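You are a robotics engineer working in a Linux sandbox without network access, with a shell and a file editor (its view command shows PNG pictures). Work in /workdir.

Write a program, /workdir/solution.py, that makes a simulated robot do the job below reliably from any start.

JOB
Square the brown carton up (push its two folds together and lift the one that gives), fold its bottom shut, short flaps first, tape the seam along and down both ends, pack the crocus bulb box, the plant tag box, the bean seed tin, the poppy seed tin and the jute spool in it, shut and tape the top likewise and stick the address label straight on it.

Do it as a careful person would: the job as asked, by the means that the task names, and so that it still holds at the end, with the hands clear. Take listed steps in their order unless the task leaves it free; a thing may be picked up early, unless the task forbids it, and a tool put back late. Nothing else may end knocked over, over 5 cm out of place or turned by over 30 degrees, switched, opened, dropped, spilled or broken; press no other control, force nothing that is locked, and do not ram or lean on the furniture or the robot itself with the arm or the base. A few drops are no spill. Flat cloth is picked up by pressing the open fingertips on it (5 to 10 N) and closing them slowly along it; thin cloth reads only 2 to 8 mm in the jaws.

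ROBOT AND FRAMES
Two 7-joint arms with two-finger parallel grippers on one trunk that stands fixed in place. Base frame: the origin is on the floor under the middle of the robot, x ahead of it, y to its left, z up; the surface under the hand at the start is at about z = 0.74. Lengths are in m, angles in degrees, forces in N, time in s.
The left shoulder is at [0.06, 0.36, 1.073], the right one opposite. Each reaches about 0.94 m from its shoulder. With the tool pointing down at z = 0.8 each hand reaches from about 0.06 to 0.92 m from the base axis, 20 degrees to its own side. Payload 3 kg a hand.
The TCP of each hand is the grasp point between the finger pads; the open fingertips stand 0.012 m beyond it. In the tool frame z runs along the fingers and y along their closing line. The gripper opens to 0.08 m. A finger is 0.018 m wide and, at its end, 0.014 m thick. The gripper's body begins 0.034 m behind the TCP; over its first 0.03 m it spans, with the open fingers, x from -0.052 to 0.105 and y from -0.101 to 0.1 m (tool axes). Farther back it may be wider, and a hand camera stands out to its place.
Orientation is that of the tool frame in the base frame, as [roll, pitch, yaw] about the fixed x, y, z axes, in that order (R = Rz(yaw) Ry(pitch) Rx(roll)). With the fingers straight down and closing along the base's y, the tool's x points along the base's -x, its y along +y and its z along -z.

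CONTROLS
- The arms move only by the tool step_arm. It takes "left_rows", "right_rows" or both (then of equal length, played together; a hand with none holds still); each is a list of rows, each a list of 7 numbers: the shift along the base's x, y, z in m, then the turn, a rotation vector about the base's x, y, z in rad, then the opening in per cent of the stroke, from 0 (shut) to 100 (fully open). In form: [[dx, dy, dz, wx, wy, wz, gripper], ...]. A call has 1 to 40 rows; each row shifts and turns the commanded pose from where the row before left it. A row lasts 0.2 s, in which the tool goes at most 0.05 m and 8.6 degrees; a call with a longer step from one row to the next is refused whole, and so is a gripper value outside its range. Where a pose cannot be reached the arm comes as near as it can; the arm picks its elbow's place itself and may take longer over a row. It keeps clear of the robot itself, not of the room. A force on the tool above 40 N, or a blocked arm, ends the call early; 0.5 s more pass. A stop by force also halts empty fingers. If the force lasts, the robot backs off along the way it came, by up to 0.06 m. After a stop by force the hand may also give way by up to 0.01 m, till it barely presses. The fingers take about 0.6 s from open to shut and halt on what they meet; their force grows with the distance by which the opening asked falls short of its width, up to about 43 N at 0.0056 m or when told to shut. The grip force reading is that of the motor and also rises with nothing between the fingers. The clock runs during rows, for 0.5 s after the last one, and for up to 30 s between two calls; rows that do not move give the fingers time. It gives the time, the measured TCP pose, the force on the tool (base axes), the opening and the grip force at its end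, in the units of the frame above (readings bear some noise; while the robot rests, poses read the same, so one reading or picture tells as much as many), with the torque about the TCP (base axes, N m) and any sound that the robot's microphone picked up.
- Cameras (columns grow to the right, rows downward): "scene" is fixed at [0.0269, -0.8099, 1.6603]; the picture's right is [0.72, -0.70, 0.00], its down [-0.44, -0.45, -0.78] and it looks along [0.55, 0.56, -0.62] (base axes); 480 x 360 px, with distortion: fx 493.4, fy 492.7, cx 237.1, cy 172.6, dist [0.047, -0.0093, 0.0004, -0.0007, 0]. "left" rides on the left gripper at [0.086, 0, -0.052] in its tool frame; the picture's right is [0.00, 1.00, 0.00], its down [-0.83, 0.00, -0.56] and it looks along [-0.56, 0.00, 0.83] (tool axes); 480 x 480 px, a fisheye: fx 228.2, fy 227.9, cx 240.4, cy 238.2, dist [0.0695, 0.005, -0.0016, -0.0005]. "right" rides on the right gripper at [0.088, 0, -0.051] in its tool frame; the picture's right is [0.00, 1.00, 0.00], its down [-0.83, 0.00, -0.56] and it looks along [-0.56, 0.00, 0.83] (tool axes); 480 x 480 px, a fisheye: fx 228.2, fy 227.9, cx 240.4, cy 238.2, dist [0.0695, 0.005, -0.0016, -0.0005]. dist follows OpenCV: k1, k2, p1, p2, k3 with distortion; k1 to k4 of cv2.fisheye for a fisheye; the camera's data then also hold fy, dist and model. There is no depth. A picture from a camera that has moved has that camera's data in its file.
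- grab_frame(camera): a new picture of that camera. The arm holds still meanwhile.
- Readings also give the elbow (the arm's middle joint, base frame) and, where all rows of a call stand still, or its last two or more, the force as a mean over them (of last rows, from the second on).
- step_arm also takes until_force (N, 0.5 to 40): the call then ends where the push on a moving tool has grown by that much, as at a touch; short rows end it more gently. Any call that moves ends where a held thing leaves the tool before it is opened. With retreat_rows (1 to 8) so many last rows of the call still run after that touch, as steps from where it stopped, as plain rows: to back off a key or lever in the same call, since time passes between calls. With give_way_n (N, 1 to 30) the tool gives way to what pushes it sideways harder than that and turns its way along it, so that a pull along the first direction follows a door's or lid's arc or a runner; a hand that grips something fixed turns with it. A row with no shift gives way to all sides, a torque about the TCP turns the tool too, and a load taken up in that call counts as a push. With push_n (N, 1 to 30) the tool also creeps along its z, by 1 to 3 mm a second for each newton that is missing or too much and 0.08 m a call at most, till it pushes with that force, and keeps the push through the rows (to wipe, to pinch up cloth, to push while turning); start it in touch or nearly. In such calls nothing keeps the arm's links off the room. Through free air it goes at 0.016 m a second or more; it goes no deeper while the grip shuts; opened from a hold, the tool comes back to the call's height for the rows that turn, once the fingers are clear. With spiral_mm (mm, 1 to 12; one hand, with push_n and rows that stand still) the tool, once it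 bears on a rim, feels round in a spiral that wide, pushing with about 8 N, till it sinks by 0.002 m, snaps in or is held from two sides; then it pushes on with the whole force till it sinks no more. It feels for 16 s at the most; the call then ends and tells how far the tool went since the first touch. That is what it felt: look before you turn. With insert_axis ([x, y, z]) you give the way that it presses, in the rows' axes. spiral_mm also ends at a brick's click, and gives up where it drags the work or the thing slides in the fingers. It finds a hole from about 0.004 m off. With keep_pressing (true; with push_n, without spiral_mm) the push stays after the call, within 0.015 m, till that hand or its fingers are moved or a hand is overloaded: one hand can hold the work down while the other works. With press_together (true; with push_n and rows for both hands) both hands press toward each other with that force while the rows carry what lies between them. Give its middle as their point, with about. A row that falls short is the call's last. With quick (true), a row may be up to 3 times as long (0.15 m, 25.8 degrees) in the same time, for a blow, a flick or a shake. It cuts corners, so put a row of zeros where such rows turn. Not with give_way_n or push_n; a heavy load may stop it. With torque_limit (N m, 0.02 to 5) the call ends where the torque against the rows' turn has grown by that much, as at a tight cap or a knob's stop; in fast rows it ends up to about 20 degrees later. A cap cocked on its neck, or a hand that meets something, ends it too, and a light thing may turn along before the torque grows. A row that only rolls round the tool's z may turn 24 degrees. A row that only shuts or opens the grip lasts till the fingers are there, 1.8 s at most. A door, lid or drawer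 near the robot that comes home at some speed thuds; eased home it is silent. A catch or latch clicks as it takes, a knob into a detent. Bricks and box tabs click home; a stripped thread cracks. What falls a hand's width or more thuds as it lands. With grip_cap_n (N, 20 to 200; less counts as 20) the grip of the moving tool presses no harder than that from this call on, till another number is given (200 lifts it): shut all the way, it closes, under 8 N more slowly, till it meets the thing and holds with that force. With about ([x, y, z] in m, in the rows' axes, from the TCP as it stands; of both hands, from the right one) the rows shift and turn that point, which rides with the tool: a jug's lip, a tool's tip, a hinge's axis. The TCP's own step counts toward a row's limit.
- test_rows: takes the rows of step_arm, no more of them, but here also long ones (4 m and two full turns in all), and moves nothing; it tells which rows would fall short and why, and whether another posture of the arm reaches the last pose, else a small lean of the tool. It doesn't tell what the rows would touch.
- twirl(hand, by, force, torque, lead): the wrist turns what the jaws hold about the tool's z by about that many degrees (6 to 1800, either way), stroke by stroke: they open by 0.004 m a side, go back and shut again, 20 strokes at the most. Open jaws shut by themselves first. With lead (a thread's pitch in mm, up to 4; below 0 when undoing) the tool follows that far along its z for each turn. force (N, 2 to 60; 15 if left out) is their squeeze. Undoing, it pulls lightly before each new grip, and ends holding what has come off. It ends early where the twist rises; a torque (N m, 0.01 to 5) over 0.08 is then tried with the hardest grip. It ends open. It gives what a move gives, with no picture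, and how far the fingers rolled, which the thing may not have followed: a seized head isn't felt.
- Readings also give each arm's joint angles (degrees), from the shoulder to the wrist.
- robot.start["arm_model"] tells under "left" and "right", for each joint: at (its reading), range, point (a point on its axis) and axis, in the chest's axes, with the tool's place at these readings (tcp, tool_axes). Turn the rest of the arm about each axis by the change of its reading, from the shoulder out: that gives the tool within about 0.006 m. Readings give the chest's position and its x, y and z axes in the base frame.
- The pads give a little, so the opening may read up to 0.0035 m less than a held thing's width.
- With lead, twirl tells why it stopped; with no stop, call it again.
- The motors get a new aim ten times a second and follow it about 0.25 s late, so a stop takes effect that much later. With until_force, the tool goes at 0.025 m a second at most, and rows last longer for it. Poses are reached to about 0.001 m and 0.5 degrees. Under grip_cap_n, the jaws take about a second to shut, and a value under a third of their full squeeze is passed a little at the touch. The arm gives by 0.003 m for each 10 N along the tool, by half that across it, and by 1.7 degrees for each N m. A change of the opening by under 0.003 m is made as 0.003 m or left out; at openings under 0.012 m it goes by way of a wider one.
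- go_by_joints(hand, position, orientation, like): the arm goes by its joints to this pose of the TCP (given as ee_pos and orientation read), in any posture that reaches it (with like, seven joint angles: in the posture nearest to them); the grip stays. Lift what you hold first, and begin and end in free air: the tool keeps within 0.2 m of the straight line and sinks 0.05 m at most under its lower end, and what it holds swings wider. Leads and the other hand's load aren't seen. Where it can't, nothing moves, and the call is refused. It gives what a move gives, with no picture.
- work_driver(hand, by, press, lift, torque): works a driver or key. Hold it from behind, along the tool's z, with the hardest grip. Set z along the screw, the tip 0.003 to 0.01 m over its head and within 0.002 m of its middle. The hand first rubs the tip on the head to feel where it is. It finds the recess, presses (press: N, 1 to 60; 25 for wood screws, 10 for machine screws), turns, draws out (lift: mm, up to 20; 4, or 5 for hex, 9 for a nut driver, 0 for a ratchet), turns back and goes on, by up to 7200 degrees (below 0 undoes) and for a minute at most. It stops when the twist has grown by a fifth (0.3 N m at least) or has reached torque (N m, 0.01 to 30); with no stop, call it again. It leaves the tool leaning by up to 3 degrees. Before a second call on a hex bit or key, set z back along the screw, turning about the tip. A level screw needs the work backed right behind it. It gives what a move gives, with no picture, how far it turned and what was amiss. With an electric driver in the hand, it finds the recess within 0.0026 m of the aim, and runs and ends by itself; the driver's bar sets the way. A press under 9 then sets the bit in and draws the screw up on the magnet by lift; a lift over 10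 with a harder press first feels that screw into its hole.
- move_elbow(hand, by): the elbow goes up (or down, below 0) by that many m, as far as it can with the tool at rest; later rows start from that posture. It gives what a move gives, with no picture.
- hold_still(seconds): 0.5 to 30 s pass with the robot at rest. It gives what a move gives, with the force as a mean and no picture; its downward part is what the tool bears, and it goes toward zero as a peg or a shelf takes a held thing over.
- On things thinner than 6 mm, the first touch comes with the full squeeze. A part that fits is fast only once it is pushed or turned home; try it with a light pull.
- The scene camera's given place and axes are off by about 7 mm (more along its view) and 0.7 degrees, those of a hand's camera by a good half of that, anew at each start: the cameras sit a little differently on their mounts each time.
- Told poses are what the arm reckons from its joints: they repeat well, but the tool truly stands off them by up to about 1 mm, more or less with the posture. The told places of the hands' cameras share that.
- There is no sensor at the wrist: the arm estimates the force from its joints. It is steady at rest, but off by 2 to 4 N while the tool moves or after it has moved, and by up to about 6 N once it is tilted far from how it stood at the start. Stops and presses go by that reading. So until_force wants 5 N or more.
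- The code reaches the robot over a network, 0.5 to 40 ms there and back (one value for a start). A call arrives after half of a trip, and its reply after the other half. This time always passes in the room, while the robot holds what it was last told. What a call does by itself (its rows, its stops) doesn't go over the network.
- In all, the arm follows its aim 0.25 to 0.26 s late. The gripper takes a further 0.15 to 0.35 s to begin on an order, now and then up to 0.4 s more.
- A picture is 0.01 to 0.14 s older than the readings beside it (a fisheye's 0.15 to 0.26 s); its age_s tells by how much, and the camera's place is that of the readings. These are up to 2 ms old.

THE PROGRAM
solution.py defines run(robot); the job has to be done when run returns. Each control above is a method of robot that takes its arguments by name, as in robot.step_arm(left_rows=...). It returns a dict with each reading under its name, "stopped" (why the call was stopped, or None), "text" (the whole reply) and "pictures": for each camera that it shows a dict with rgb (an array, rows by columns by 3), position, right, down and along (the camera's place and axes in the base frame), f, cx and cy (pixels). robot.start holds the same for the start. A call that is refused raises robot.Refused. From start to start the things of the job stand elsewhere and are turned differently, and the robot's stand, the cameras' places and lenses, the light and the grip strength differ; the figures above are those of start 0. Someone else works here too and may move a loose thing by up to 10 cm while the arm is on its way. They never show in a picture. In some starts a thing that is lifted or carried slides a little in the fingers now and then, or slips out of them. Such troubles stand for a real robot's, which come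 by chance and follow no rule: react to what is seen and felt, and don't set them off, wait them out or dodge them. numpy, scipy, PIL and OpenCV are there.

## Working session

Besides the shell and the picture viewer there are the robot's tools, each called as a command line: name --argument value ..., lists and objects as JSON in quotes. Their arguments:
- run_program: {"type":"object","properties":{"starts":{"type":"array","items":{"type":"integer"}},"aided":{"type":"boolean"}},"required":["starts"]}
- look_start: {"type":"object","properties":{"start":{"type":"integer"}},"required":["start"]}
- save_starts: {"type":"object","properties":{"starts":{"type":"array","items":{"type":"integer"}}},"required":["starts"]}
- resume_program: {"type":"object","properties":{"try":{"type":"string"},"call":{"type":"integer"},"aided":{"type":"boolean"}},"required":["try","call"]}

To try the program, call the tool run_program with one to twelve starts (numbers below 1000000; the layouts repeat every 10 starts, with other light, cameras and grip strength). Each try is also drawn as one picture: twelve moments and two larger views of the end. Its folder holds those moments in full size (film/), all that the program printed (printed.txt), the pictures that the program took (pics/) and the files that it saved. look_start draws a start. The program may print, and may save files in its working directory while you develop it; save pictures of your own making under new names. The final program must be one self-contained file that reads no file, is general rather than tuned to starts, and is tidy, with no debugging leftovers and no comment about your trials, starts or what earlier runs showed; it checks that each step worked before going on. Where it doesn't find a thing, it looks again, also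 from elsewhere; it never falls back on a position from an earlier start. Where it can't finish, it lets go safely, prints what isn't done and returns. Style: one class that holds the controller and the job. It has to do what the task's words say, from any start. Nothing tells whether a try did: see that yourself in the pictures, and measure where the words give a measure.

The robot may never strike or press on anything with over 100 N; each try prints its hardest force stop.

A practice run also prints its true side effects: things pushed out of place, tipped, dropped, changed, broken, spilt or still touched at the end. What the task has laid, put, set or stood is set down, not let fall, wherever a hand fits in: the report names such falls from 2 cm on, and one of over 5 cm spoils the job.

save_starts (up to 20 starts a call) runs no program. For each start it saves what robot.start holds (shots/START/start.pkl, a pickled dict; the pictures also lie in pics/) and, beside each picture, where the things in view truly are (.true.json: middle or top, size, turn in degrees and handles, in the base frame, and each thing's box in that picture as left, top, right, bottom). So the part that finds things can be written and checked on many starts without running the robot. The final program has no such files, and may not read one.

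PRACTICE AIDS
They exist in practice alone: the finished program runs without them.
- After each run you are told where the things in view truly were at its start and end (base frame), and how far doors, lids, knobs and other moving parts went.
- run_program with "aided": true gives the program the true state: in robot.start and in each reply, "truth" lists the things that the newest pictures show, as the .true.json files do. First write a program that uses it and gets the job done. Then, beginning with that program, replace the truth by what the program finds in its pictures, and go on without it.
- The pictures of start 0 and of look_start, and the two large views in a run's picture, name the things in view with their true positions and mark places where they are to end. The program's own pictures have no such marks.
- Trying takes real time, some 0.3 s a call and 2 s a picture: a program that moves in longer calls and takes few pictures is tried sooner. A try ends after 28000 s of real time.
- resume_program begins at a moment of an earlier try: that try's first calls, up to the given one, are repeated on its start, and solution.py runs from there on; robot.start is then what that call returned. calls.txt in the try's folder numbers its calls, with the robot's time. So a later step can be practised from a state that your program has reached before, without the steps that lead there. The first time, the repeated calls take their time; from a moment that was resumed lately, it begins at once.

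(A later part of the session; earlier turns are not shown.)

```bash
cd /workdir; sed -n 1,500p src/e_job.py
```

```text
    # ---------------------------------------------------------------- choosing places

    def surroundings(self, but=None):
        parts = feeder_parts(self.label) + ([] if but == "tape gun" else gun_parts(self.gun))
        for name, good in self.goods.items():
            if name != but:
                parts += good_parts(good)
        return parts

    def clearest(self, places, points_at):
        """Of these places, in order of liking, the one where the points stay clearest of things."""
        reliefs = [relief(self.surroundings(), margin) for margin in (0.004, 0.012, 0.024)]
        return min(places, key=lambda place: [hits(points_at(place)) for hits in reliefs])

    @staticmethod
    def footprint(thing, low, high):
        return (axes(thing)[0] + UP * 0.002
                + filled((*low, 0), (*high, 0)) @ about(UP, thing.yaw).T)

    def choose_place(self):
        """Where the carton is worked on: on the table, clear of things, in reach of both arms."""
        x = max(0.64, self.table_edge + 0.10)
        y = -0.14 + 1.3 * (x - 0.64)
        places = [SimpleNamespace(x=x, y=y + aside, yaw=TAPING_YAW)
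                  for aside in (0, 0.02, -0.02, 0.04, 0.06, -0.04, 0.08)]
        self.place = self.clearest(places, lambda place: self.footprint(place, (-0.14, -0.09),
                                                                        (0.14, 0.09)))

    # ---------------------------------------------------------------- squaring up

    def slide_blank(self):
        """Slides the flat carton, under both hands, to where its folds are free to take."""
        blank = self.carton
        nearer = np.clip(0.65 - blank.x, -0.09, 0)

        def pressing(at, height=0.004):
            foot, along, ahead = axes(at)
            return {hand: tips_at(foot - along * side * 0.13 + ahead * nearer + UP * height,
                                  pointing(-UP, -along * side), 100) for hand, side in SIDE.items()}

        def room(at):
            poses = [pose for angle in (2, 46, 55) for pose in self.on_folds(at, angle, -0.008).values()]
            return np.vstack([self.footprint(at, (-0.185, -0.125), (0.185, 0.125)),
                              *map(hand_points, poses)])

        x = max(0.645, self.table_edge + 0.12)
        places = [altered(blank, x=x + ahead, y=-0.17 + aside, yaw=-85.0)
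                  for ahead in (0, 0.03) for aside in sorted(np.arange(-9, 10) / 100, key=abs)]
        if abs(blank.x - x) < 0.04 and abs(blank.y + 0.17) < 0.09 and abs(blank.yaw + 85) < 9:
            places.insert(0, blank)
        goal = self.clearest(places, room)
        if goal is blank:
            return
        self.hop(pressing(blank, 0.04), 0.25)
        self.move(pressing(blank), speed=0.008)
        self.move(*(pressing(blend(blank, goal, share)) for share in steps(0, 1, 0.2)),
                  speed=0.012, turning=3)
        self.move(pressing(goal, 0.03), speed=0.01)
        self.see_carton(goal)

    @staticmethod
    def on_folds(tube, angle, squeeze):
        """Both hands at the folds of a lying tube that they have sheared to that angle. They lean
        back as the walls rise, and the left one climbs to keep its camera off the table."""
        foot, along, _ = axes(tube)
        right_fold = foot + along * (LONG + WIDE * cosd(tube.shear)) / 2
        left_fold = right_fold - along * (LONG + WIDE * cosd(angle))

        turn = leaning(-along, np.interp(angle, (35, 55, 70, 100), (0, 24, 28, 52)), -along)
        height = np.interp(angle, (35, 55, 66, 78, 100), (0.002, 0.010, 0.013, 0.028, 0.053))
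        push = squeeze - CARD * sind(angle) + max(0, height - 0.004) * cosd(angle) / sind(angle)
        left = (left_fold + along * push + UP * height - turn @ (-HALF_FINGER, 0, TIP), turn, 70)

        turn = leaning(along, np.interp(angle, (28, 62), (0, 25)), along)
        contact = (right_fold + along * (CARD * sind(angle) - squeeze)
                   + UP * (0.005 + WIDE * sind(angle - 2)))
        depth = min(0.012, 0.0012 + 0.055 * sind(angle))
        return {LEFT: left, RIGHT: (contact - turn @ (-HALF_FINGER, 0, TIP - depth), turn, 70)}

    def open_tube(self):
        """Pushes the folds together, lifts the right one, and bends the creases past square."""
        if self.carton.shear < 10:
            self.slide_blank()
        tube = self.carton
        first = max(2.0, tube.shear)

        def at(angle):
            return self.on_folds(tube, angle, np.interp(angle, (8, 25, 55), (0.0148, 0.006, 0.002)))

        ready = self.on_folds(tube, first, -0.008)
        self.hop(shifted(ready, UP * 0.08), 0.25)
        self.approach(ready)
        self.move(at(first), speed=0.005)
        if first < 10 and (self.force(RIGHT) - self.force(LEFT)) @ axes(tube)[1] < 16:
            raise RuntimeError("the carton's folds are not between the hands")
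        self.move(at(first), *map(at, steps(first, max(first, 15), 2)), speed=0.005)
        self.move(*map(at, steps(max(first, 15), 100, 4)), speed=0.012, turning=4)
        self.wait(5)
        self.move(*(self.on_folds(tube, angle, -0.001) for angle in steps(100, 50, 5)),
                  self.on_folds(tube, 50, -0.012), speed=0.014, turning=5)
        foot, along, _ = axes(tube)
        x, y, _ = foot + along * (0.036 + WIDE * (cosd(tube.shear) - cosd(56)) / 2)
        self.see_carton(altered(tube, x=x, y=y, shear=56.0))

    def stand_up(self):
        """Pinches the upper bottom flap and tips the tube onto its top end."""
        tube = self.carton
        foot, along, ahead = axes(tube)
        depth = WIDE * sind(tube.shear) + 2 * CARD
        pivot = foot + ahead * HALF_TUBE
        pinch = foot - ahead * (HALF_TUBE - 0.012) + UP * (depth - CARD / 2)
        fingers = (ahead * cosd(25) - along * sind(25)) * cosd(6) - UP * sind(6)
        turn = pointing(fingers, np.cross(UP, fingers))
        goal = self.clearest([altered(tube, stance=UPRIGHT, x=self.place.x, y=self.place.y - aside)
                              for aside in (0.02, 0.04, 0.06)],
                             lambda at: self.footprint(at, (-0.17, -0.08), (0.17, 0.08)))
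        back = axes(goal)[0] - ahead * depth / 2 - pivot

        def tipped(angle, lift=0.003):
            return {RIGHT: (pivot + back * sind(angle) + about(-along, angle) @ (pinch - pivot)
                            + UP * lift, about(-along, angle * 87 / 90) @ turn, 0)}

        taking = {RIGHT: (pinch, turn, 60)}
        self.travel({**self.parked(LEFT), RIGHT: (np.array([0.48, -0.36, 1.05]), DOWN, 60)},
                    shifted(taking, UP * 0.12 - fingers * 0.07), shifted(taking, -fingers * 0.05))
        self.approach(taking)
        self.take("bottom flap", 0.0015, 0.006, RIGHT)
        self.move(*map(tipped, steps(0, 90, 4)), tipped(90, -0.001), speed=0.02, turning=4.1)
        self.grip(35, RIGHT)
        self.move(shifted(self.here(RIGHT), UP * 0.05), speed=0.02)
        self.see_carton(goal)

    @staticmethod
    def pinch_pose(carton, name, camera, offset, lean, opening):
        """A hand on the edge of a flap, off its middle and leaning toward the camera's side."""
        hinge, out = flap_hinge(carton, name)
        along, _ = flap_axes(out, getattr(carton, name))
        return (hinge + camera * offset + along * (FLAP - 0.012),
                pointing(-along * cosd(lean) - camera * sind(lean), camera), opening)

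    def on_long_flaps(self, carton, lift=0.0, opening=0):
        """Each hand on one long flap, at opposite ends so that the hands pass each other."""
        along = axes(carton)[1]
        lean = np.interp(0.16 - WIDE * cosd(carton.shear), (0.04, 0.13), (33, 0))
        return shifted({hand: self.pinch_pose(carton, hand, -along * side, 0.08, lean, opening)
                        for hand, side in SIDE.items()}, UP * lift)

    def guide(self, *phases):
        """Pinches both long flaps, and takes the carton through these phases. Each gives what is
        to change, and for how many seconds that is held."""
        carton = self.carton
        taking = self.on_long_flaps(carton, 0, 45)
        self.hop(drawn_back(taking, 0.045), carton_top(carton)[2] - TABLE + 0.15)
        self.approach(taking)
        self.take("long flap", 0.0015, 0.006, LEFT, RIGHT)
        for changes, seconds in phases:
            goal = altered(carton, **changes)
            lift = 0.0 if "left" in changes else 0.003
            count = max(abs(getattr(goal, key) - getattr(carton, key)) for key in changes) / 5
            self.move(*(self.on_long_flaps(blend(carton, goal, share), lift)
                        for share in [0, *steps(0, 1, 1 / max(count, 1))]), speed=0.013, turning=5)
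            if seconds:
                self.wait(seconds)
            carton = goal
        self.move(self.on_long_flaps(carton), speed=0.005)
        self.grip(40, LEFT, RIGHT)
        self.move(drawn_back(self.aim, 0.045), speed=0.02)
        self.see_carton(carton)

    def square_tube(self):
        """Shears the walls until they stay square, turns the tube into its place, and bends the
        long flaps outward so that the short ones can be reached."""
        self.guide(({"left": 0.0, "right": 0.0}, 0), ({"shear": 134.0}, 25), ({"shear": 90.0}, 0),
                   ({**vars(self.place), "yaw": FOLDING_YAW}, 0),
                   ({"left": -62.0, "right": -62.0}, 5), ({"left": -34.0, "right": -34.0}, 0))

    def raise_long_flaps(self):
        """Brings the long flaps upright: pushed from so low, they would lift the carton."""
        self.guide(({"left": 9.0, "right": 9.0}, 10), ({"left": 0.0, "right": 0.0}, 0),
                   (vars(self.place), 0))

    # ---------------------------------------------------------------- folding

    @staticmethod
    def push_pose(carton, name, angle, radius, lean, opening, gap=0.0, face=1):
        """A hand whose fingertips push a flap on its outer face, or on its inner one (-1)."""
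        hinge, out = flap_hinge(carton, name)
        along, normal = flap_axes(out, angle)
        point = hinge + along * radius + face * normal * (CARD / 2 + gap)
        return tips_on(point, face * normal, leaning(out, lean, out), opening)

    def fold_short_flaps(self):
        """Folds both short flaps in at once, and holds them far past shut so that they stay down."""
        carton = self.carton
        first = min(carton.near, carton.far)

        def at(angle, gap=0.0):
            radius = np.interp(angle, (50, 125, 155), (0.058, 0.040, 0.034))
            lean = np.interp(angle, (0, 70, 125), (0, 14, 4))
            return {hand: self.push_pose(carton, name, angle, radius, lean, 0, gap)
                    for hand, name in ((LEFT, "near"), (RIGHT, "far"))}

        self.travel(self.raised(at(first, 0.018), carton_top(carton)[2] - TABLE + 0.16))
        self.move(at(first, 0.018), speed=0.025)
        self.move(*map(at, [first, *steps(first, 120, 8)]), speed=0.01)
        self.move(*map(at, steps(120, 158, 5)), speed=0.004, until_force=24)
        self.wait(15)
        self.move(*map(at, steps(150, 80, 10)), speed=0.01)
        self.see_carton(altered(carton, near=88.0, far=88.0, left=-40.0, right=-40.0))

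    def fold_long_flaps(self):
        """Folds both long flaps over the short ones, and holds them shut until they lean in."""
        carton = self.carton
        first = min(carton.left, carton.right)

        def at(angle, gap=0.0):
            return {hand: self.push_pose(carton, hand, angle, 0.058, 35, 80, gap) for hand in SIDE}

        self.hop(at(first, 0.02), carton_top(carton)[2] - TABLE + 0.12)
        self.move(*map(at, [first, *steps(first, 30, 8)]), speed=0.009)
        self.move(*map(at, steps(30, 90, 8)), at(90, -0.003), speed=0.009)
        self.wait(12)
        self.move(*map(at, steps(90, 45, 8)), speed=0.01)
        self.see_carton(altered(carton, left=53.0, right=53.0, near=89.0, far=89.0))

    # ---------------------------------------------------------------- taping

    @staticmethod
    def on_gun(gun, ahead, opening, spin=0, pitch=0.0, slope=0.0):
        """The right hand on the handle, pitched toward the gun's nose, about which the gun is raised
        to that slope."""
        foot, along, left = axes(gun)
        place = foot + along * GUN_NOSE + (GUN_NOSE - ahead) * (UP * sind(slope) - along * cosd(slope))
        turn = about(left, -pitch) @ about(UP, gun.yaw + spin) @ DOWN
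        return {RIGHT: (place + UP * GUN_GRIP_HEIGHT, turn, opening)}

    def reach_for_gun(self, ahead, spin=0, pitch=0.0):
        """Brings the open fingers down round the handle, looking at it twice on the way."""
        self.hop(self.raised(self.on_gun(self.gun, 0, 100, spin), 0.2), 0.25)
        flipped = self.gun.flipped
        self.see_gun(self.gun)
        self.travel(shifted(self.on_gun(self.gun, 0, 100, spin), UP * 0.06))
        near = fitted(self.look(RIGHT), "gun", gun_colours, [self.gun], 0.012)
        if near.match < 0.3 or apart(near, self.gun) > 0.01 or near.flipped != flipped:
            raise RuntimeError("the tape gun is no longer where it was")
        taking = self.on_gun(self.gun, ahead, 70, spin, pitch)
        self.travel(shifted(taking, UP * 0.04))
        self.approach(taking)

    def take_gun(self):
        """Takes the handle with one finger up against the roll, which keeps the gun from twisting."""
        self.reach_for_gun(GUN_SEAT - 0.008)
        self.gun_home = self.gun_home or self.gun
        self.grip(34, RIGHT)
        self.move(self.on_gun(self.gun, GUN_SEAT + 0.003, 34), speed=0.003)
        self.take("tape gun's handle", 0.018, 0.027, RIGHT)
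        self.loads.update(self.on_gun(self.gun_home, GUN_SEAT, 0))

    def see_gun(self, guess):
        self.gun = self.see_near("tape gun", RIGHT, lambda views: find_gun(views, guess))

    def gun_astray(self):
        gun, home = self.gun, self.gun_home
        return home and (gun.flipped or apart(gun, home) > 0.025 or abs(wrap(gun.yaw - home.yaw)) > 15)

    def gun_spin(self):
        return 0 if abs(wrap(self.gun.yaw - 70)) < 125 else 180

    def free_for(self, pose, parts):
        """Whether the right hand gets to that pose at the gun, clear of those parts and all else."""
        hits = relief(self.surroundings(but="tape gun") + carton_parts(self.carton) + parts, 0.004)
        return (all(in_reach(RIGHT, pose[0] + UP * lift, pose[1]) for lift in (0, 0.2))
                and not hits(hand_points(pose)) and not hits(forearm_points(RIGHT, pose)))

    def gun_hemmed_in(self):
        grips = [(0.0, 0.0)] + [(GUN_BUTT, 22.0)] * self.gun.flipped
        return not all(self.free_for(self.on_gun(self.gun, ahead, 70, self.gun_spin(), pitch)[RIGHT], [])
                       for ahead, pitch in grips)

    def any_gun_grip(self):
        """The most upright way of getting the fingers round the gun's handle."""
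        for lean, heading, ahead, spin in itertools.product(
                (0, 12, 24, 36), range(0, 360, 45), (-0.025, -0.06, -0.095), (0, 180)):
            place, turn, _ = self.on_gun(self.gun, ahead, 0, spin)[RIGHT]
            pose = (place, about(about(UP, heading) @ AHEAD, lean) @ turn, 65)
            if self.free_for(pose, gun_parts(self.gun)[1:]):
                return {RIGHT: pose}
        raise RuntimeError("no hand can get at the tape gun")

    def drag_gun(self):
        """Draws a gun that has fallen too far off, or too near something, toward its place."""
        taking = self.any_gun_grip()
        looking = self.raised(shifted(taking, opening=100), 0.2)
        self.hop({**self.parked(LEFT, taking[RIGHT]), **looking}, 0.25)
        self.see_gun(self.gun)
        taking = self.any_gun_grip()
        self.travel(shifted(taking, UP * 0.05))
        self.approach(taking)
        self.take("tape gun's handle", 0.018, 0.036, RIGHT, force=20)
        share = min(1, 0.1 / apart(self.gun, self.gun_home))
        goal = altered(blend(self.gun, self.gun_home, share), yaw=self.gun.yaw)
        self.move(shifted(self.here(RIGHT), axes(goal)[0] - axes(self.gun)[0] + UP * 0.002), speed=0.008)
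        self.grip(65, RIGHT)
        self.move(self.raised(self.here(RIGHT), 0.08), speed=0.015)
        self.travel(self.raised(shifted(self.here(RIGHT), opening=100), 0.22))
        self.see_gun(goal)

    def headroom(self, first, last):
        """The height at which the gun, however it is turned, is clear of all between two places."""
        way = np.linspace(axes(first)[0], axes(last)[0], 8)
        corners = np.vstack(self.surroundings(but="tape gun") + carton_parts(self.carton))
        near = np.linalg.norm((corners[:, None] - way)[..., :2], axis=2).min(1) < GUN_NOSE + 0.04
        return np.max(corners[near, 2] - TABLE, initial=0.02) + 0.075

    def tidy_gun(self):
        """Lays a gun that has fallen back in its place. One that lies the wrong way up is lifted by
        its butt till it hangs, and swung down the other way."""
        spin = self.gun_spin()
        last = (spin + 180 * self.gun.flipped) % 360
        home = altered(self.gun_home, yaw=min(self.gun_home.yaw, 15.0)) if last else self.gun_home
        self.travel(self.parked(LEFT, self.on_gun(self.gun, 0, 0)[RIGHT]))
        if self.gun.flipped:
            self.reach_for_gun(GUN_BUTT, spin, 22)
            self.take("tape gun's handle", 0.018, 0.027, RIGHT, force=20)
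            self.move(*(self.on_gun(self.gun, GUN_BUTT, 0, spin, 22, slope)
                        for slope in steps(0, 70, 7)), speed=0.015)
            self.hop(shifted(self.on_gun(home, GUN_BUTT, 0, last, 50, 77), UP * 0.02), 0.42, 0.025)
            self.move(*(self.on_gun(home, GUN_BUTT, 0, last, slope * 0.65, slope)
                        for slope in steps(77, 7, 7)), speed=0.012)
            self.move(self.on_gun(home, GUN_BUTT, 0, last), speed=0.004, until_force=14)
            self.grip(45, RIGHT)
            self.hop(self.raised(self.on_gun(home, 0, 100, last), 0.24), 0.1)
        else:
            self.reach_for_gun(GUN_SEAT - 0.008, spin)
            self.take("tape gun's handle", 0.018, 0.027, RIGHT)
            self.loads.update(self.on_gun(home, GUN_SEAT - 0.008, 0, last))
            self.put_down(RIGHT, self.loads[RIGHT], self.headroom(self.gun, home))
        self.see_gun(home)

    def hold_aside(self, carton, ahead):
        """The left hand presses on the left rim of the shut carton, out of the seam's way."""
        _, along, left = axes(carton)
        holding = {LEFT: tips_on(carton_top(carton) + left * 0.06 + along * ahead - UP * 0.009,
                                 UP, leaning(left, 23, left), 90)}
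        self.travel(shifted(holding, left * 0.06 + UP * 0.07), shifted(holding, UP * 0.03))
        self.move(holding, speed=0.007)

    def let_go_aside(self, carton):
        self.move(shifted(self.here(LEFT), UP * 0.03), speed=0.008)
        self.travel(shifted(self.here(LEFT), axes(carton)[2] * 0.1 + UP * 0.06), self.parked(LEFT))

    def on_roller(self, ahead, height, slope, droop=0.0, aside=0.0):
        """The right hand with the gun's roller so far ahead of and over the middle of the seam."""
        _, along, left = axes(self.carton)
        turn = pointing(left, UP * sind(slope) - along * cosd(slope))
        roller = carton_top(self.carton) + along * ahead + left * aside + UP * height
        return {RIGHT: (roller - turn @ ROLLER, turn @ about(ACROSS, -droop), 0)}

    def bring_gun(self):
        """Brings the gun over the far end, and tells how far it has drooped in the fingers."""
        self.take_gun()
        gripped = gun_in_hand(*self.look(RIGHT), *self.measured(RIGHT))
        self.move(shifted(self.here(RIGHT), UP * 0.04), speed=0.012)
        self.travel(self.raised(self.here(RIGHT), 0.22), self.on_roller(0.12, 0.1, 70, aside=-0.15),
                    self.on_roller(END + 0.035, 0.05, 95), speed=0.03)
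        droop, depth = gun_in_hand(*self.look(RIGHT), *self.measured(RIGHT)) - gripped
        if abs(droop) > 15 or abs(depth) > 0.007:
            raise RuntimeError("the tape gun has slid in the fingers")
        return droop

    def run_gun(self, droop):
        """Rolls the tape up the far end, along the seam and down the near end, and cuts it."""
        _, along, left = axes(self.carton)
        leg = 0.048 if self.carton.taped else 0.052

        def roller(ahead, height, slope):
            return self.on_roller(ahead, height, slope, droop)

        def press(ahead, height, slope, farther=0.0, higher=0.0):
            """Steps the roller on till it bears firmly, or begins to pry the fingers apart."""
            for _ in range(16):
                self.move(roller(ahead, height, slope), speed=0.004)
                push = (free - self.force(RIGHT)) @ unit(along * farther + UP * higher)
                if push > 7 or self.width(RIGHT) > unpried + 0.00045:
                    return ahead if farther else height
                ahead, height = ahead + farther, height + higher
            raise RuntimeError("the tape gun's roller doesn't bear on the carton")

        self.move(roller(END + 0.034, -leg, 92), speed=0.02)
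        free = self.force(RIGHT)
        self.move(roller(END + 0.024, -leg, 92), speed=0.004)
        free, unpried = (free + self.force(RIGHT)) / 2, self.width(RIGHT)
        wall = press(END + 0.006, -leg, 92, farther=-0.003)
        self.move(roller(wall, -0.002, 92), speed=0.005)
        self.move(*(roller(END - 0.004 + 0.007 * cosd(angle), 0.009 * sind(angle), 92 - angle / 4)
                    for angle in (30, 60, 90)), speed=0.004)

        unpried = self.width(RIGHT)
        top = press(END - 0.008, 0.008, 70, higher=-0.0012)
        self.move(roller(0.04, top, 70), speed=0.008)
        self.move(shifted(self.here(LEFT), UP * 0.04), speed=0.008)
        self.move(shifted(self.here(LEFT), left * 0.15 + UP * 0.02))
        self.hold_aside(self.carton, 0.0)
        for ahead, goal, slope in ((0.04, -0.03, 63), (-0.03, 0.004 - END, 56)):
            top = press(ahead, top, slope + 7, higher=-0.0012)
            self.move(roller(goal, top - 0.0005, slope), speed=0.008)
        self.move(*(roller(-END - 0.018 * sind(angle), (top + 0.006) * cosd(angle) - 0.006,
                           56 - angle * 44 / 90) for angle in steps(0, 90, 15)), speed=0.012)

        wall, unpried = -END - 0.011, self.width(RIGHT)
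        for height, goal in ((-0.006, -0.028), (-0.028, 0.002 - leg)):
            wall = press(wall, height, 12, farther=0.0012)
            self.move(roller(wall, goal, 12), speed=0.004)
        self.move(*(roller(wall - 0.008, -0.044, slope) for slope in steps(12, 52, 6)),
                  speed=0.01, turning=3.1)
        for ahead in steps(wall - 0.008, wall + 0.014, 0.002):
            if self.heard("snap") or (free - self.force(RIGHT)) @ along > 11:
                break
            self.move(roller(ahead, -0.044, 52), speed=0.004)
        self.move(roller(-END - 0.04, -0.044, 52), speed=0.008)
        self.move(roller(-END - 0.04, 0.08, 70), speed=0.02)

    def tape_seam(self):
        """Holds the long flaps shut with the left hand, and tapes them with the right."""
        carton = self.carton
        along = axes(carton)[1]
        opening = np.interp(min(carton.left, carton.right), (37, 53), (100, 55))
        holding = {LEFT: tips_on(carton_top(carton) - along * 0.085 - UP * 0.009, UP,
                                 leaning(-along, 20, -along), opening)}
        self.travel(shifted(holding, UP * 0.09))
        self.move(holding, speed=0.007)
        self.run_gun(self.bring_gun())
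        self.carton = altered(carton, **SHUT)
        self.let_go_aside(carton)
        self.move(self.raised(self.here(RIGHT), 0.36), speed=0.02)
        self.put_down(RIGHT, self.loads[RIGHT])
        self.see_gun(self.gun_home)
        self.see_carton(self.carton)

    def check_seam(self):
        if self.see_tape():
            self.seams += 1
            self.carton = altered(self.carton, **SHUT)
        else:
            self.see_carton(self.carton, doubted=True)
            if min(self.carton.left, self.carton.right) > 28:
                self.tape_seam()

    # ---------------------------------------------------------------- turning over

    def quarter_turn(self, first, last, opening, squeeze):
        """Takes the carton between the fingertips and tips it away from the robot by a quarter
        turn. First and last tell where it is held: ahead of its place, and over the table."""
        carton, goal = self.carton, altered(self.carton, **vars(self.place))

        def holding(share, gap, lift=0.0):
            foot, along, left = axes(blend(carton, goal, share))
            angle = 90 * share
            point = (foot + along * (first[0] + share * (last[0] - first[0]))
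                     + UP * (first[1] * cosd(angle) + last[1] * sind(angle) + lift))
            camera = about(left, angle - 90) @ UP
            return {hand: tips_at(point + left * side * (WIDE / 2 + CARD + gap),
                                  pointing(-left * side, camera), opening)
                    for hand, side in SIDE.items()}

        self.travel(holding(0, 0.07, 0.14), holding(0, 0.03))
        self.move(holding(0, -squeeze), speed=0.006)
        self.move(*(holding(share, -squeeze, 0.008) for share in [0, *steps(0, 1, 1 / 18)]),
                  speed=0.014, turning=5.1)
        self.move(holding(1, -squeeze), speed=0.004)
        self.move(holding(1, 0.03), speed=0.008)
        self.travel(holding(1, 0.07, 0.14))
        return goal

    def tip_on_end(self):
        goal = self.quarter_turn((0.0, 0.15), (0.03, END), 25, 0.006)
        self.see_carton(altered(goal, stance=ON_END, taped=True, shear=90.0, **UNFOLDED))

    def tip_upright(self):
        goal = self.quarter_turn((-0.085, 0.155), (0.155 - END, 0.085 + (WALL + CARD) / 2),
                                 60, 0.010)
        self.see_carton(altered(goal, stance=UPRIGHT))

    # ---------------------------------------------------------------- packing

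    def spread_long_flaps(self):
        """Bends the long top flaps right down, so that they stay out of the hand's way."""
        carton = self.carton
        first = max(carton.left, carton.right)

        def at(angle, gap=0.0):
            return {hand: self.push_pose(carton, hand, angle, 0.058, 20, 70, gap, face=-1)
                    for hand in SIDE}

        self.hop(shifted(at(first, 0.009), UP * 0.04), 0.26)
        self.move(at(first, 0.009), speed=0.01)
        self.move(*map(at, [*steps(first, -138, 10), *steps(-138, -50, 12)]), speed=0.012)
        self.see_carton(altered(carton, left=-71.0, right=-71.0))

    def shift_carton(self, goal):
```

```bash
cd /workdir; sed -n 500,892p src/e_job.py
```

```text
    def shift_carton(self, goal):
        """Moves the open carton over the table by its two short flaps."""
        carton = self.carton

        def holding(at, lift=0.0, opening=0):
            left = axes(at)[2]
            return shifted({hand: self.pinch_pose(at, name, left * SIDE[hand], 0.055, 0, opening)
                            for hand, name in ((LEFT, "near"), (RIGHT, "far"))}, UP * lift)

        self.hop(holding(carton, 0.05, 35), 0.26)
        self.approach(holding(carton, 0, 35))
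        self.take("short flap", 0.0015, 0.006, LEFT, RIGHT)
        self.move(*(holding(blend(carton, goal, share), 0.003) for share in [0, *steps(0, 1, 0.25)]),
                  holding(goal), speed=0.012, turning=3)
        self.grip(35, LEFT, RIGHT)
        self.move(holding(goal, 0.05, 35), speed=0.02)
        self.see_carton(goal)

    @staticmethod
    def grasps(good, awkward, dearest):
        """Ways to take a good from above, each with its cost, its pose, and the good's corners in
        the frame of the hand that has it. Awkward ones only serve to fetch it nearer: the hand leans
        far, closes askew, or takes the good short of its middle."""
        leans = [(tilt, False) for tilt in (0, 12, -12) + (24, -24, 36, -36, 48, -48) * awkward]
        leans += [(tilt, True) for tilt in (36, -36, 48, -48) * awkward]
        rolls = (0,) + (10, -10, 20, -20) * awkward
        height = good.size[2] - 0.003
        if good.axis == 2:
            ways = [(spin, 0, good.size[1], 0.0055) for spin in range(0, 360, 12)]
        elif good.axis == 0:
            ways = [(good.yaw + half, 0, good.size[1], 0.0) for half in (0, 180)]
            leans, rolls, height = [(-22, False), (-14, False)], (0,), good.size[2] / 2 + 0.003
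        else:
            ways = [(good.yaw + quarter * 90, askew, good.size[1 - quarter % 2],
                     good.size[quarter % 2] / 2 - 0.018 - abs(askew) * 0.0003)
                    for quarter in range(4) for askew in (0, 14, -14) + (28, -28, 42, -42) * awkward]
        corners = good_parts(good)[0]
        for (spin, askew, width, spare), (tilt, short), roll in itertools.product(ways, leans, rolls):
            needed = (width + 2 * HALF_FINGER * abs(sind(askew))) / cosd(askew) + abs(roll) * 0.0004
            cost = (abs(tilt) / 8 + abs(askew) / 5 + abs(roll) / 4 + 2 * short + 3 * (width > 0.06)
                    + 0.3 * (1 - cosd(spin)))
            if needed < STROKE - 0.008 and cost < dearest:
                square, turn = (about(UP, spin + off) @ DOWN @ about(ACROSS, tilt) @ about(AHEAD, roll)
                                for off in (0, askew))
                back = about(UP, spin) @ AHEAD * np.sign(tilt) * spare * short - 0.006 * turn[:, 2]
                place = axes(good)[0] + back * (1, 1, 0) + UP * (height - abs(tilt) * 0.00006)
                opening = min(100, (needed + 0.024) / STROKE * 100)
                yield cost, (place, turn, opening), (corners - place) @ square

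    @staticmethod
    def crossing(hand, good):
        """The cost of reaching over to the other arm's side."""
        return 10 * max(0, -SIDE[hand] * (good.y + 0.05) - 0.05)

    def free_grasps(self, carton, good, hands, margin, awkward, dearest):
        """The grasps that a hand reaches and that are clear of all else, the easiest first. The hand
        stays in front of the back of the table, where a leaflet stands leaning backward."""
        back = max(0.89, good.x + np.interp(margin, (0, 0.004), (0.08, 0.045)))
        hits = relief(self.surroundings(but=good.name) + carton_parts(carton), margin)
        plans = [SimpleNamespace(good=good, hand=hand, taking=pose, corners=corners, spot=None,
                                 cost=cost + self.crossing(hand, good))
                 for cost, pose, corners in self.grasps(good, awkward, dearest) for hand in hands]
        for plan in sorted(plans, key=lambda plan: plan.cost):
            place, turn, _ = plan.taking
            if all(in_reach(plan.hand, place + UP * lift, turn) for lift in (0, 0.2)):
                points = hand_points(plan.taking)
                if (max(points[:, 0] - 0.3 * (points[:, 2] - TABLE)) < back and not hits(points)
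                        and not hits(forearm_points(plan.hand, plan.taking))):
                    yield plan

    def free_spots(self, good, hand):
        """The tins, being low, go to the ends, where the short flaps dip in when they are folded.
        The boxes are stacked on one side, and the spool goes to the other."""
        if good.name.endswith("tin"):
            return [spot for spot in ("near", "far") if not self.spots[spot]]
        stacks = [spot for spot in SIDE if self.spots[spot]
                  and good.axis is None and self.spots[spot][0].axis is None]
        return stacks or sorted((spot for spot in SIDE if not self.spots[spot]), key=hand.__ne__)

    def delivery(self, carton, hand, spot, corners):
        """The lowest pose in which a hand can hold a good over its spot in the carton."""
        foot, along, left = axes(carton)
        out = {"near": -along, "far": along, "left": left, "right": -left}[spot]
        under = 2 * CARD + sum(good.size[2] for good in self.spots[spot])
        if spot in ("near", "far"):
            turn, room, farthest, lowest = leaning(-out, 10, -out), LONG / 2, 0.059, 0.072
        elif spot == hand:
            turn, room, farthest, lowest = leaning(-out, 14, out), WIDE / 2, 0.036, 0.059
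        else:
            turn, room, farthest, lowest = leaning(-out, 3, -out), WIDE / 2, 0.042, 0.068
        points = corners @ turn.T
        return (foot + out * min(farthest, room - 0.008 - max(points @ out))
                + UP * max(lowest, under + 0.002 - min(points[:, 2])), turn, 0)

    def plan_delivery(self, carton, good, hands, margin, dearest=np.inf):
        """The easiest way to pack a good with the carton standing there, or None."""
        if good.axis == 0:
            return None
        for plan in self.free_grasps(carton, good, hands, margin, False, dearest):
            for spot in self.free_spots(good, plan.hand):
                place, turn, _ = laying = self.delivery(carton, plan.hand, spot, plan.corners)
                if all(in_reach(plan.hand, place + UP * lift, turn) for lift in (0, 0.17)):
                    return altered(plan, planner=self.plan_delivery, laying=laying, spot=spot)
        return None

    @staticmethod
    def setting_down(good, taking):
        """The good as it will stand, and the hand's pose for that. A tin or spool that lies on
        its side is tipped so far that it settles on its end."""
        place, turn, opening = taking
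        if good.axis != 0:
            return good, taking
        foot, tip = axes(good)[0], about(turn[:, 1], 62)
        lowest = ((good_parts(good)[0] - foot) @ tip.T)[:, 2].min()
        middle = tip @ (UP * good.size[2] / 2) * (1, 1, 0)
        return (altered(good, size=GOODS[good.name], axis=2),
                (foot + tip @ (place - foot) - middle - UP * lowest, tip @ turn, opening))

    def plan_fetching(self, carton, good, hands, margin, dearest=np.inf):
        """A way to set a good down beside the carton's lane, where it is easy to pack from."""
        others = self.surroundings(but=good.name) + carton_parts(carton)
        hits, crowds = relief(others, 0.012), relief(others, 0.035)
        rests = [altered(good, x=x, y=y, yaw=good.yaw + spin) for spin in (0, 30, -30, 60, -60)
                 for x in np.arange(self.table_edge + 0.06, 0.78, 0.03)
                 for y in np.arange(-0.59, 0.32, 0.03) if abs(y - self.place.y) > LANE + 0.07]
        rests = [rest for rest in rests if not crowds(good_parts(rest)[0])]
        for plan in itertools.islice(self.free_grasps(carton, good, hands, margin, True, dearest), 8):
            standing, (place, turn, opening) = self.setting_down(good, plan.taking)
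            for rest in sorted(rests, key=lambda rest: np.hypot(rest.x - good.x, rest.y - good.y)
                               + self.crossing(plan.hand, rest) + abs(rest.yaw - good.yaw) / 1000):
                spin = about(UP, rest.yaw - good.yaw)
                laying = (axes(rest)[0] + spin @ (place - axes(good)[0]), spin @ turn, opening)
                if (all(in_reach(plan.hand, laying[0] + UP * lift, laying[1]) for lift in (0, 0.2))
                        and not hits(hand_points(laying))
                        and not hits(forearm_points(plan.hand, laying))):
                    stood = altered(standing, x=rest.x, y=rest.y, yaw=rest.yaw)
                    if self.plan_delivery(self.open_carton(), stood, SIDE, 0.016, 2):
                        return altered(plan, planner=self.plan_fetching, laying=laying, rest=stood)
                    rests.remove(rest)
        return None

    def plan_dragging(self, carton, good, hands, margin):
        """A way to draw a good that is too far off to be taken nearer, by the fingertips on its top."""
        foot = axes(good)[0]
        backs = {hand: (shoulder - foot) * (1, 1, 0) for hand, shoulder in SHOULDER.items()}
        if good.axis == 0 or min(map(np.linalg.norm, backs.values())) < 0.84:
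            return None
        hits = relief(self.surroundings(but=good.name) + carton_parts(carton), margin)
        for way, hand, lean in itertools.product((0.06, 0.035), hands, (36, 45)):
            back = unit(backs[hand])
            taking, laying = (tips_on(foot + back * (by - 0.009) + UP * (good.size[2] + height), UP,
                                      leaning(back, lean, -back), 0)
                              for by, height in ((0, 0.004), (way, -0.003)))
            rest = altered(good, x=good.x + back[0] * way, y=good.y + back[1] * way)
            swept = np.vstack([good_parts(rest)[0], hand_points(taking), hand_points(laying),
                               forearm_points(hand, laying)])
            if in_reach(hand, *taking[:2]) and not hits(swept):
                return SimpleNamespace(planner=self.plan_dragging, good=good, hand=hand,
                                       taking=taking, laying=laying, spot=None, rest=rest)
        return None

    def plan_clearing(self):
        """A way to set aside a good that the carton would stand on or in front of, or None."""
        ways = ((self.plan_fetching, 0.012), (self.plan_fetching, 0.004), (self.plan_dragging, 0.008))
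        plans = (planner(self.carton, good, SIDE, margin) for planner, margin in ways
                 for good in self.goods.values() if abs(good.y - self.place.y) < LANE)
        return next(filter(None, plans), None)

    def open_carton(self):
        """The carton as it stands when packing begins."""
        return SimpleNamespace(**vars(self.place), shear=90.0, stance=UPRIGHT, taped=True,
                               near=0.0, far=0.0, left=-65.0, right=-65.0)

    def plan_packing(self):
        """Where the carton has to stand for the next move of a good, and that move."""
        carton, home = self.carton, self.open_carton()
        hits = relief(self.surroundings(), 0.008)
        stands = [altered(carton, x=home.x, y=home.y + aside, yaw=home.yaw)
                  for aside in (0, 0.04, -0.05, 0.09, -0.1, 0.14, -0.15, 0.2, 0.25)]
        stands = [carton] + [stand for stand in stands if not any(
            hits(self.footprint(blend(carton, stand, share), (-0.115, -0.08), (0.115, 0.08)))
            for share in (0.4, 0.7, 1))]
        for margin, good in itertools.product((0.012, 0.004, 0), self.goods.values()):
            awkward = not self.plan_delivery(home, good, SIDE, 0.012)
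            planners = [self.plan_delivery] + [self.plan_fetching] * awkward
            for dearest, stand, planner in itertools.product((7, 30), stands, planners):
                if plan := planner(stand, good, SIDE, margin, dearest):
                    return stand, plan
        for good, stand in itertools.product(self.goods.values(), stands):
            if plan := self.plan_dragging(stand, good, SIDE, 0.008):
                return stand, plan
        raise RuntimeError("no hand can get at the " + " or the ".join(self.goods))

    def move_good(self, plan):
        """Takes a close look at a good, plans its move anew, and carries it out."""
        hand, name = plan.hand, plan.good.name
        other = LEFT if hand == RIGHT else RIGHT
        self.hop({**self.parked(other, plan.taking, plan.laying),
                  **self.raised({hand: (*plan.taking[:2], 100)}, 0.245)}, 0.245)
        self.goods[name] = self.see_near(
            name, hand, lambda views: find_good(views, name, self.carton, self.gun, plan.good))
        plan = (plan.planner(self.carton, self.goods[name], [hand], 0.008)
                or plan.planner(self.carton, self.goods[name], [hand], 0.0))
        if not plan:
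            return
        self.hop(shifted({hand: plan.taking}, UP * 0.05, 100), 0.245)
        good = fitted(self.look(hand), name, good_parts, [plan.good], 0.012)
        if good.match < 0.35 or apart(good, plan.good) > 0.01:
            return
        shift = axes(good)[0] - axes(plan.good)[0]
        self.move(shifted({hand: plan.taking}, shift + UP * 0.04), speed=0.004)
        self.approach(shifted({hand: plan.taking}, shift))
        if plan.planner == self.plan_dragging:
            self.move(shifted(self.here(hand), -UP * 0.007), speed=0.002)
            self.move(shifted({hand: plan.laying}, shift), speed=0.005)
            self.move(self.raised(self.here(hand), 0.24), speed=0.025)
        else:
            self.take(name, 0.018, 0.078, hand, force=20)
            self.loads[hand] = plan.taking
            self.put_down(hand, plan.laying)
        if plan.spot:
            views = self.see_carton(self.carton)
            outside = find_good(views, name, self.carton, self.gun)
            if outside or not find_packed(views, name, self.carton):
                raise RuntimeError(f"the {name} is not in the carton")
            self.spots[plan.spot].append(self.goods.pop(name))
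        else:
            self.goods[name] = plan.rest

    def clear_lane(self):
        self.move_good(self.plan_clearing())

    def pack_one(self):
        stand, plan = self.plan_packing()
        if stand is self.carton:
            self.move_good(plan)
        else:
            self.shift_carton(stand)

    # ---------------------------------------------------------------- labelling

    def on_label(self, back, lift, pitch, opening):
        foot, along, left = axes(self.label)
        point = foot - along * (LABEL_LONG / 2 - 0.016 + back) + UP * (LABEL_HEIGHT + lift)
        return {RIGHT: tips_at(point, leaning(-along, 90 - pitch, -left), opening)}

    def room_for_label(self):
        """How far the carton has to go to the left for the wrist to come down at the label."""
        poses = [self.on_label(back, 0, 36, 32)[RIGHT] for back in (0, 0.04)]
        points = np.vstack([hand_points(pose) for pose in poses]
                           + [forearm_points(RIGHT, pose) for pose in poses])
        return min(np.arange(0, 0.21, 0.02), key=lambda aside: relief(
            carton_parts(altered(self.carton, y=self.carton.y + aside)), 0.004)(points))

    def push_aside(self):
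        """Pushes the shut carton to the left with the open fingers."""
        carton, aside = self.carton, self.room_for_label() + 0.015
        left = axes(carton)[2]
        point = carton_top(carton) - left * (WIDE / 2 + CARD) - UP * 0.03
        pushing = {RIGHT: tips_on(point, -left, pointing(-UP, -left), 100)}
        self.hop({**self.parked(LEFT, pushing[RIGHT]), **shifted(pushing, -left * 0.015)}, 0.2)
        way = unit(left + ACROSS)
        self.move(shifted(pushing, way * aside), speed=0.01)
        self.move(shifted(pushing, way * (aside - 0.015)), speed=0.01)
        x, y, _ = axes(carton)[0] + way * aside
        self.see_carton(altered(carton, x=x, y=y))

    def take_label(self):
        """Pinches the end of the label that stands out from its feeder, and peels it off."""
        pinching = self.on_label
        self.hop({**self.parked(LEFT), **pinching(0.07, 0.15, 60, 100)}, 0.25)
        self.label = self.see_near("label", RIGHT, lambda views: find_label(views, self.label))
        self.travel(pinching(0.04, 0.04, 42, 32), pinching(0.035, 0, 36, 32), speed=0.02)
        self.move(pinching(0, 0, 36, 32), speed=0.008)
        self.move(pinching(0, 0.007, 36, 14), speed=0.003)
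        self.move(pinching(0, 0.013, 36, 0), pinching(0, 0.013, 36, 0), speed=0.003, grip_cap_n=200)
        self.move(pinching(-0.01, 0.06, 36, 0), speed=0.006)
        self.move(pinching(-0.01, 0.14, 40, 0), speed=0.012)

    def stick_label(self):
        """Lays the label along the seam, far edge first, and pins it while the finger comes free."""
        carton = self.carton
        _, along, left = axes(carton)
        top = carton_top(carton)

        def laying(slope, lift=0.0, back=0.0, opening=0):
            point = (top + along * (LABEL_LONG / 2 - 0.005 - back) + UP * (0.001 + lift)
                     + 0.076 * (UP * sind(slope) - along * cosd(slope)) + 0.022 * unit(UP - along))
            return {RIGHT: tips_at(point, leaning(-along, 45, -left), opening)}

        aside = about(UP, -10) @ left
        pinning = {LEFT: tips_on(top + along * 0.036 + left * 0.015 - UP * 0.006, UP,
                                 leaning(aside, 42, aside), 0)}
        self.take_label()
        self.travel(laying(55, 0.06), speed=0.025)
        self.move(laying(55), speed=0.01)
        self.move(*map(laying, steps(55, 0, 9)), speed=0.007)
        self.travel(shifted(pinning, left * 0.08 + UP * 0.08), shifted(pinning, UP * 0.025))
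        self.move(pinning, speed=0.006)
        self.move(laying(0, 0.003, 0, 12))
        self.move(laying(0, 0.003, 0.03, 12), laying(0, 0.04, 0.05, 12), speed=0.004)
        self.let_go_aside(carton)
        self.see_carton(carton)

    def press_label(self):
        top, along = carton_top(self.carton), axes(self.carton)[1]
        for opening, ahead in itertools.product((8, 55), (0.0, 0.04, -0.04)):
            touching = {RIGHT: tips_at(top + along * ahead, pointing(-UP, -along), opening)}
            self.hop({**self.parked(LEFT), **shifted(touching, UP * 0.008)},
                     top[2] - TABLE + 0.035, speed=0.025)
            self.move(shifted(touching, -UP * 0.004), speed=0.002, until_force=12)
        self.label_pressed = True
        self.see_carton(self.carton)

    # ---------------------------------------------------------------- the job

    def turn_for_folding(self):
        self.shift_carton(altered(self.carton, **{**vars(self.place), "yaw": FOLDING_YAW}))

    def next_step(self):
        """The step that the carton's present state calls for, or None when the job is done."""
        carton = self.carton
        if not carton:
            return self.survey
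        if carton.stance == LYING and carton.shear < 10 and self.plan_clearing():
            return self.clear_lane
        if carton.stance == LYING:
            return self.open_tube if carton.shear < 45 else self.stand_up
        if self.gun_astray():
            hard_to_lift = self.gun_hemmed_in() and apart(self.gun, self.gun_home) > 0.03
            return self.drag_gun if hard_to_lift else self.tidy_gun
        if carton.stance == ON_END:
            return self.tip_upright
        if self.seams == 2:
            if self.label_angle is None:
                return self.push_aside if self.room_for_label() else self.stick_label
            return None if self.label_pressed else self.press_label
        if self.seams == 1 and not carton.taped:
            return self.tip_on_end
        if self.seams == 1 and self.goods:
            return self.spread_long_flaps if max(carton.left, carton.right) > -50 else self.pack_one
        if min(carton.near, carton.far) < 75:
            if abs(carton.yaw - FOLDING_YAW) > 10 or abs(carton.shear - 90) > 6:
                return self.turn_for_folding if self.seams else self.square_tube
            return self.fold_short_flaps
        least = min(carton.left, carton.right)
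        if least < 28:
            return self.raise_long_flaps if least < -20 else self.fold_long_flaps
        return self.tape_seam if least < 65 else self.check_seam

    def let_go(self):
        for hand in (RIGHT, LEFT):
            self.withdraw(hand)

    def recover(self):
        """After a mishap: frees the hands, and finds out how everything stands."""
        self.let_go()
        if self.carton:
            views = self.see_carton(self.carton, doubted=True)
            self.see_things(views + self.look_out(LOOKOUTS[0]), self.carton, self.goods)

    def undone(self):
        tasks = [("folding and taping the bottom", self.seams > 0),
                 *((f"packing the {name}", self.seams > 0 and name not in self.goods) for name in GOODS),
                 ("shutting and taping the top", self.seams > 1),
                 ("sticking the label on straight",
                  self.label_pressed and self.label_angle is not None and abs(self.label_angle) < 8),
                 ("putting the tape gun back", not self.gun_astray())]
        return [task for task, done in tasks if not done]

    def work(self):
        """Takes step after step till the job is done, or till one has been tried too often."""
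        tries, mishap = Counter(), None
        while step := self.recover if mishap else self.next_step():
            stage = (step.__name__, self.seams, len(self.goods))
            tries[stage] += 1
            if tries[stage] > 7:
                break
            try:
                step()
                mishap = None
            except Exception as error:
                mishap = error
                print(f"{step.__name__.replace('_', ' ')}: {mishap}")
        if step:
            with contextlib.suppress(RuntimeError, self.robot.Refused):
                self.let_go()
        if undone := self.undone():
            print("Not done: " + "; ".join(undone))


def run(robot):
    Packer(robot).work()
```

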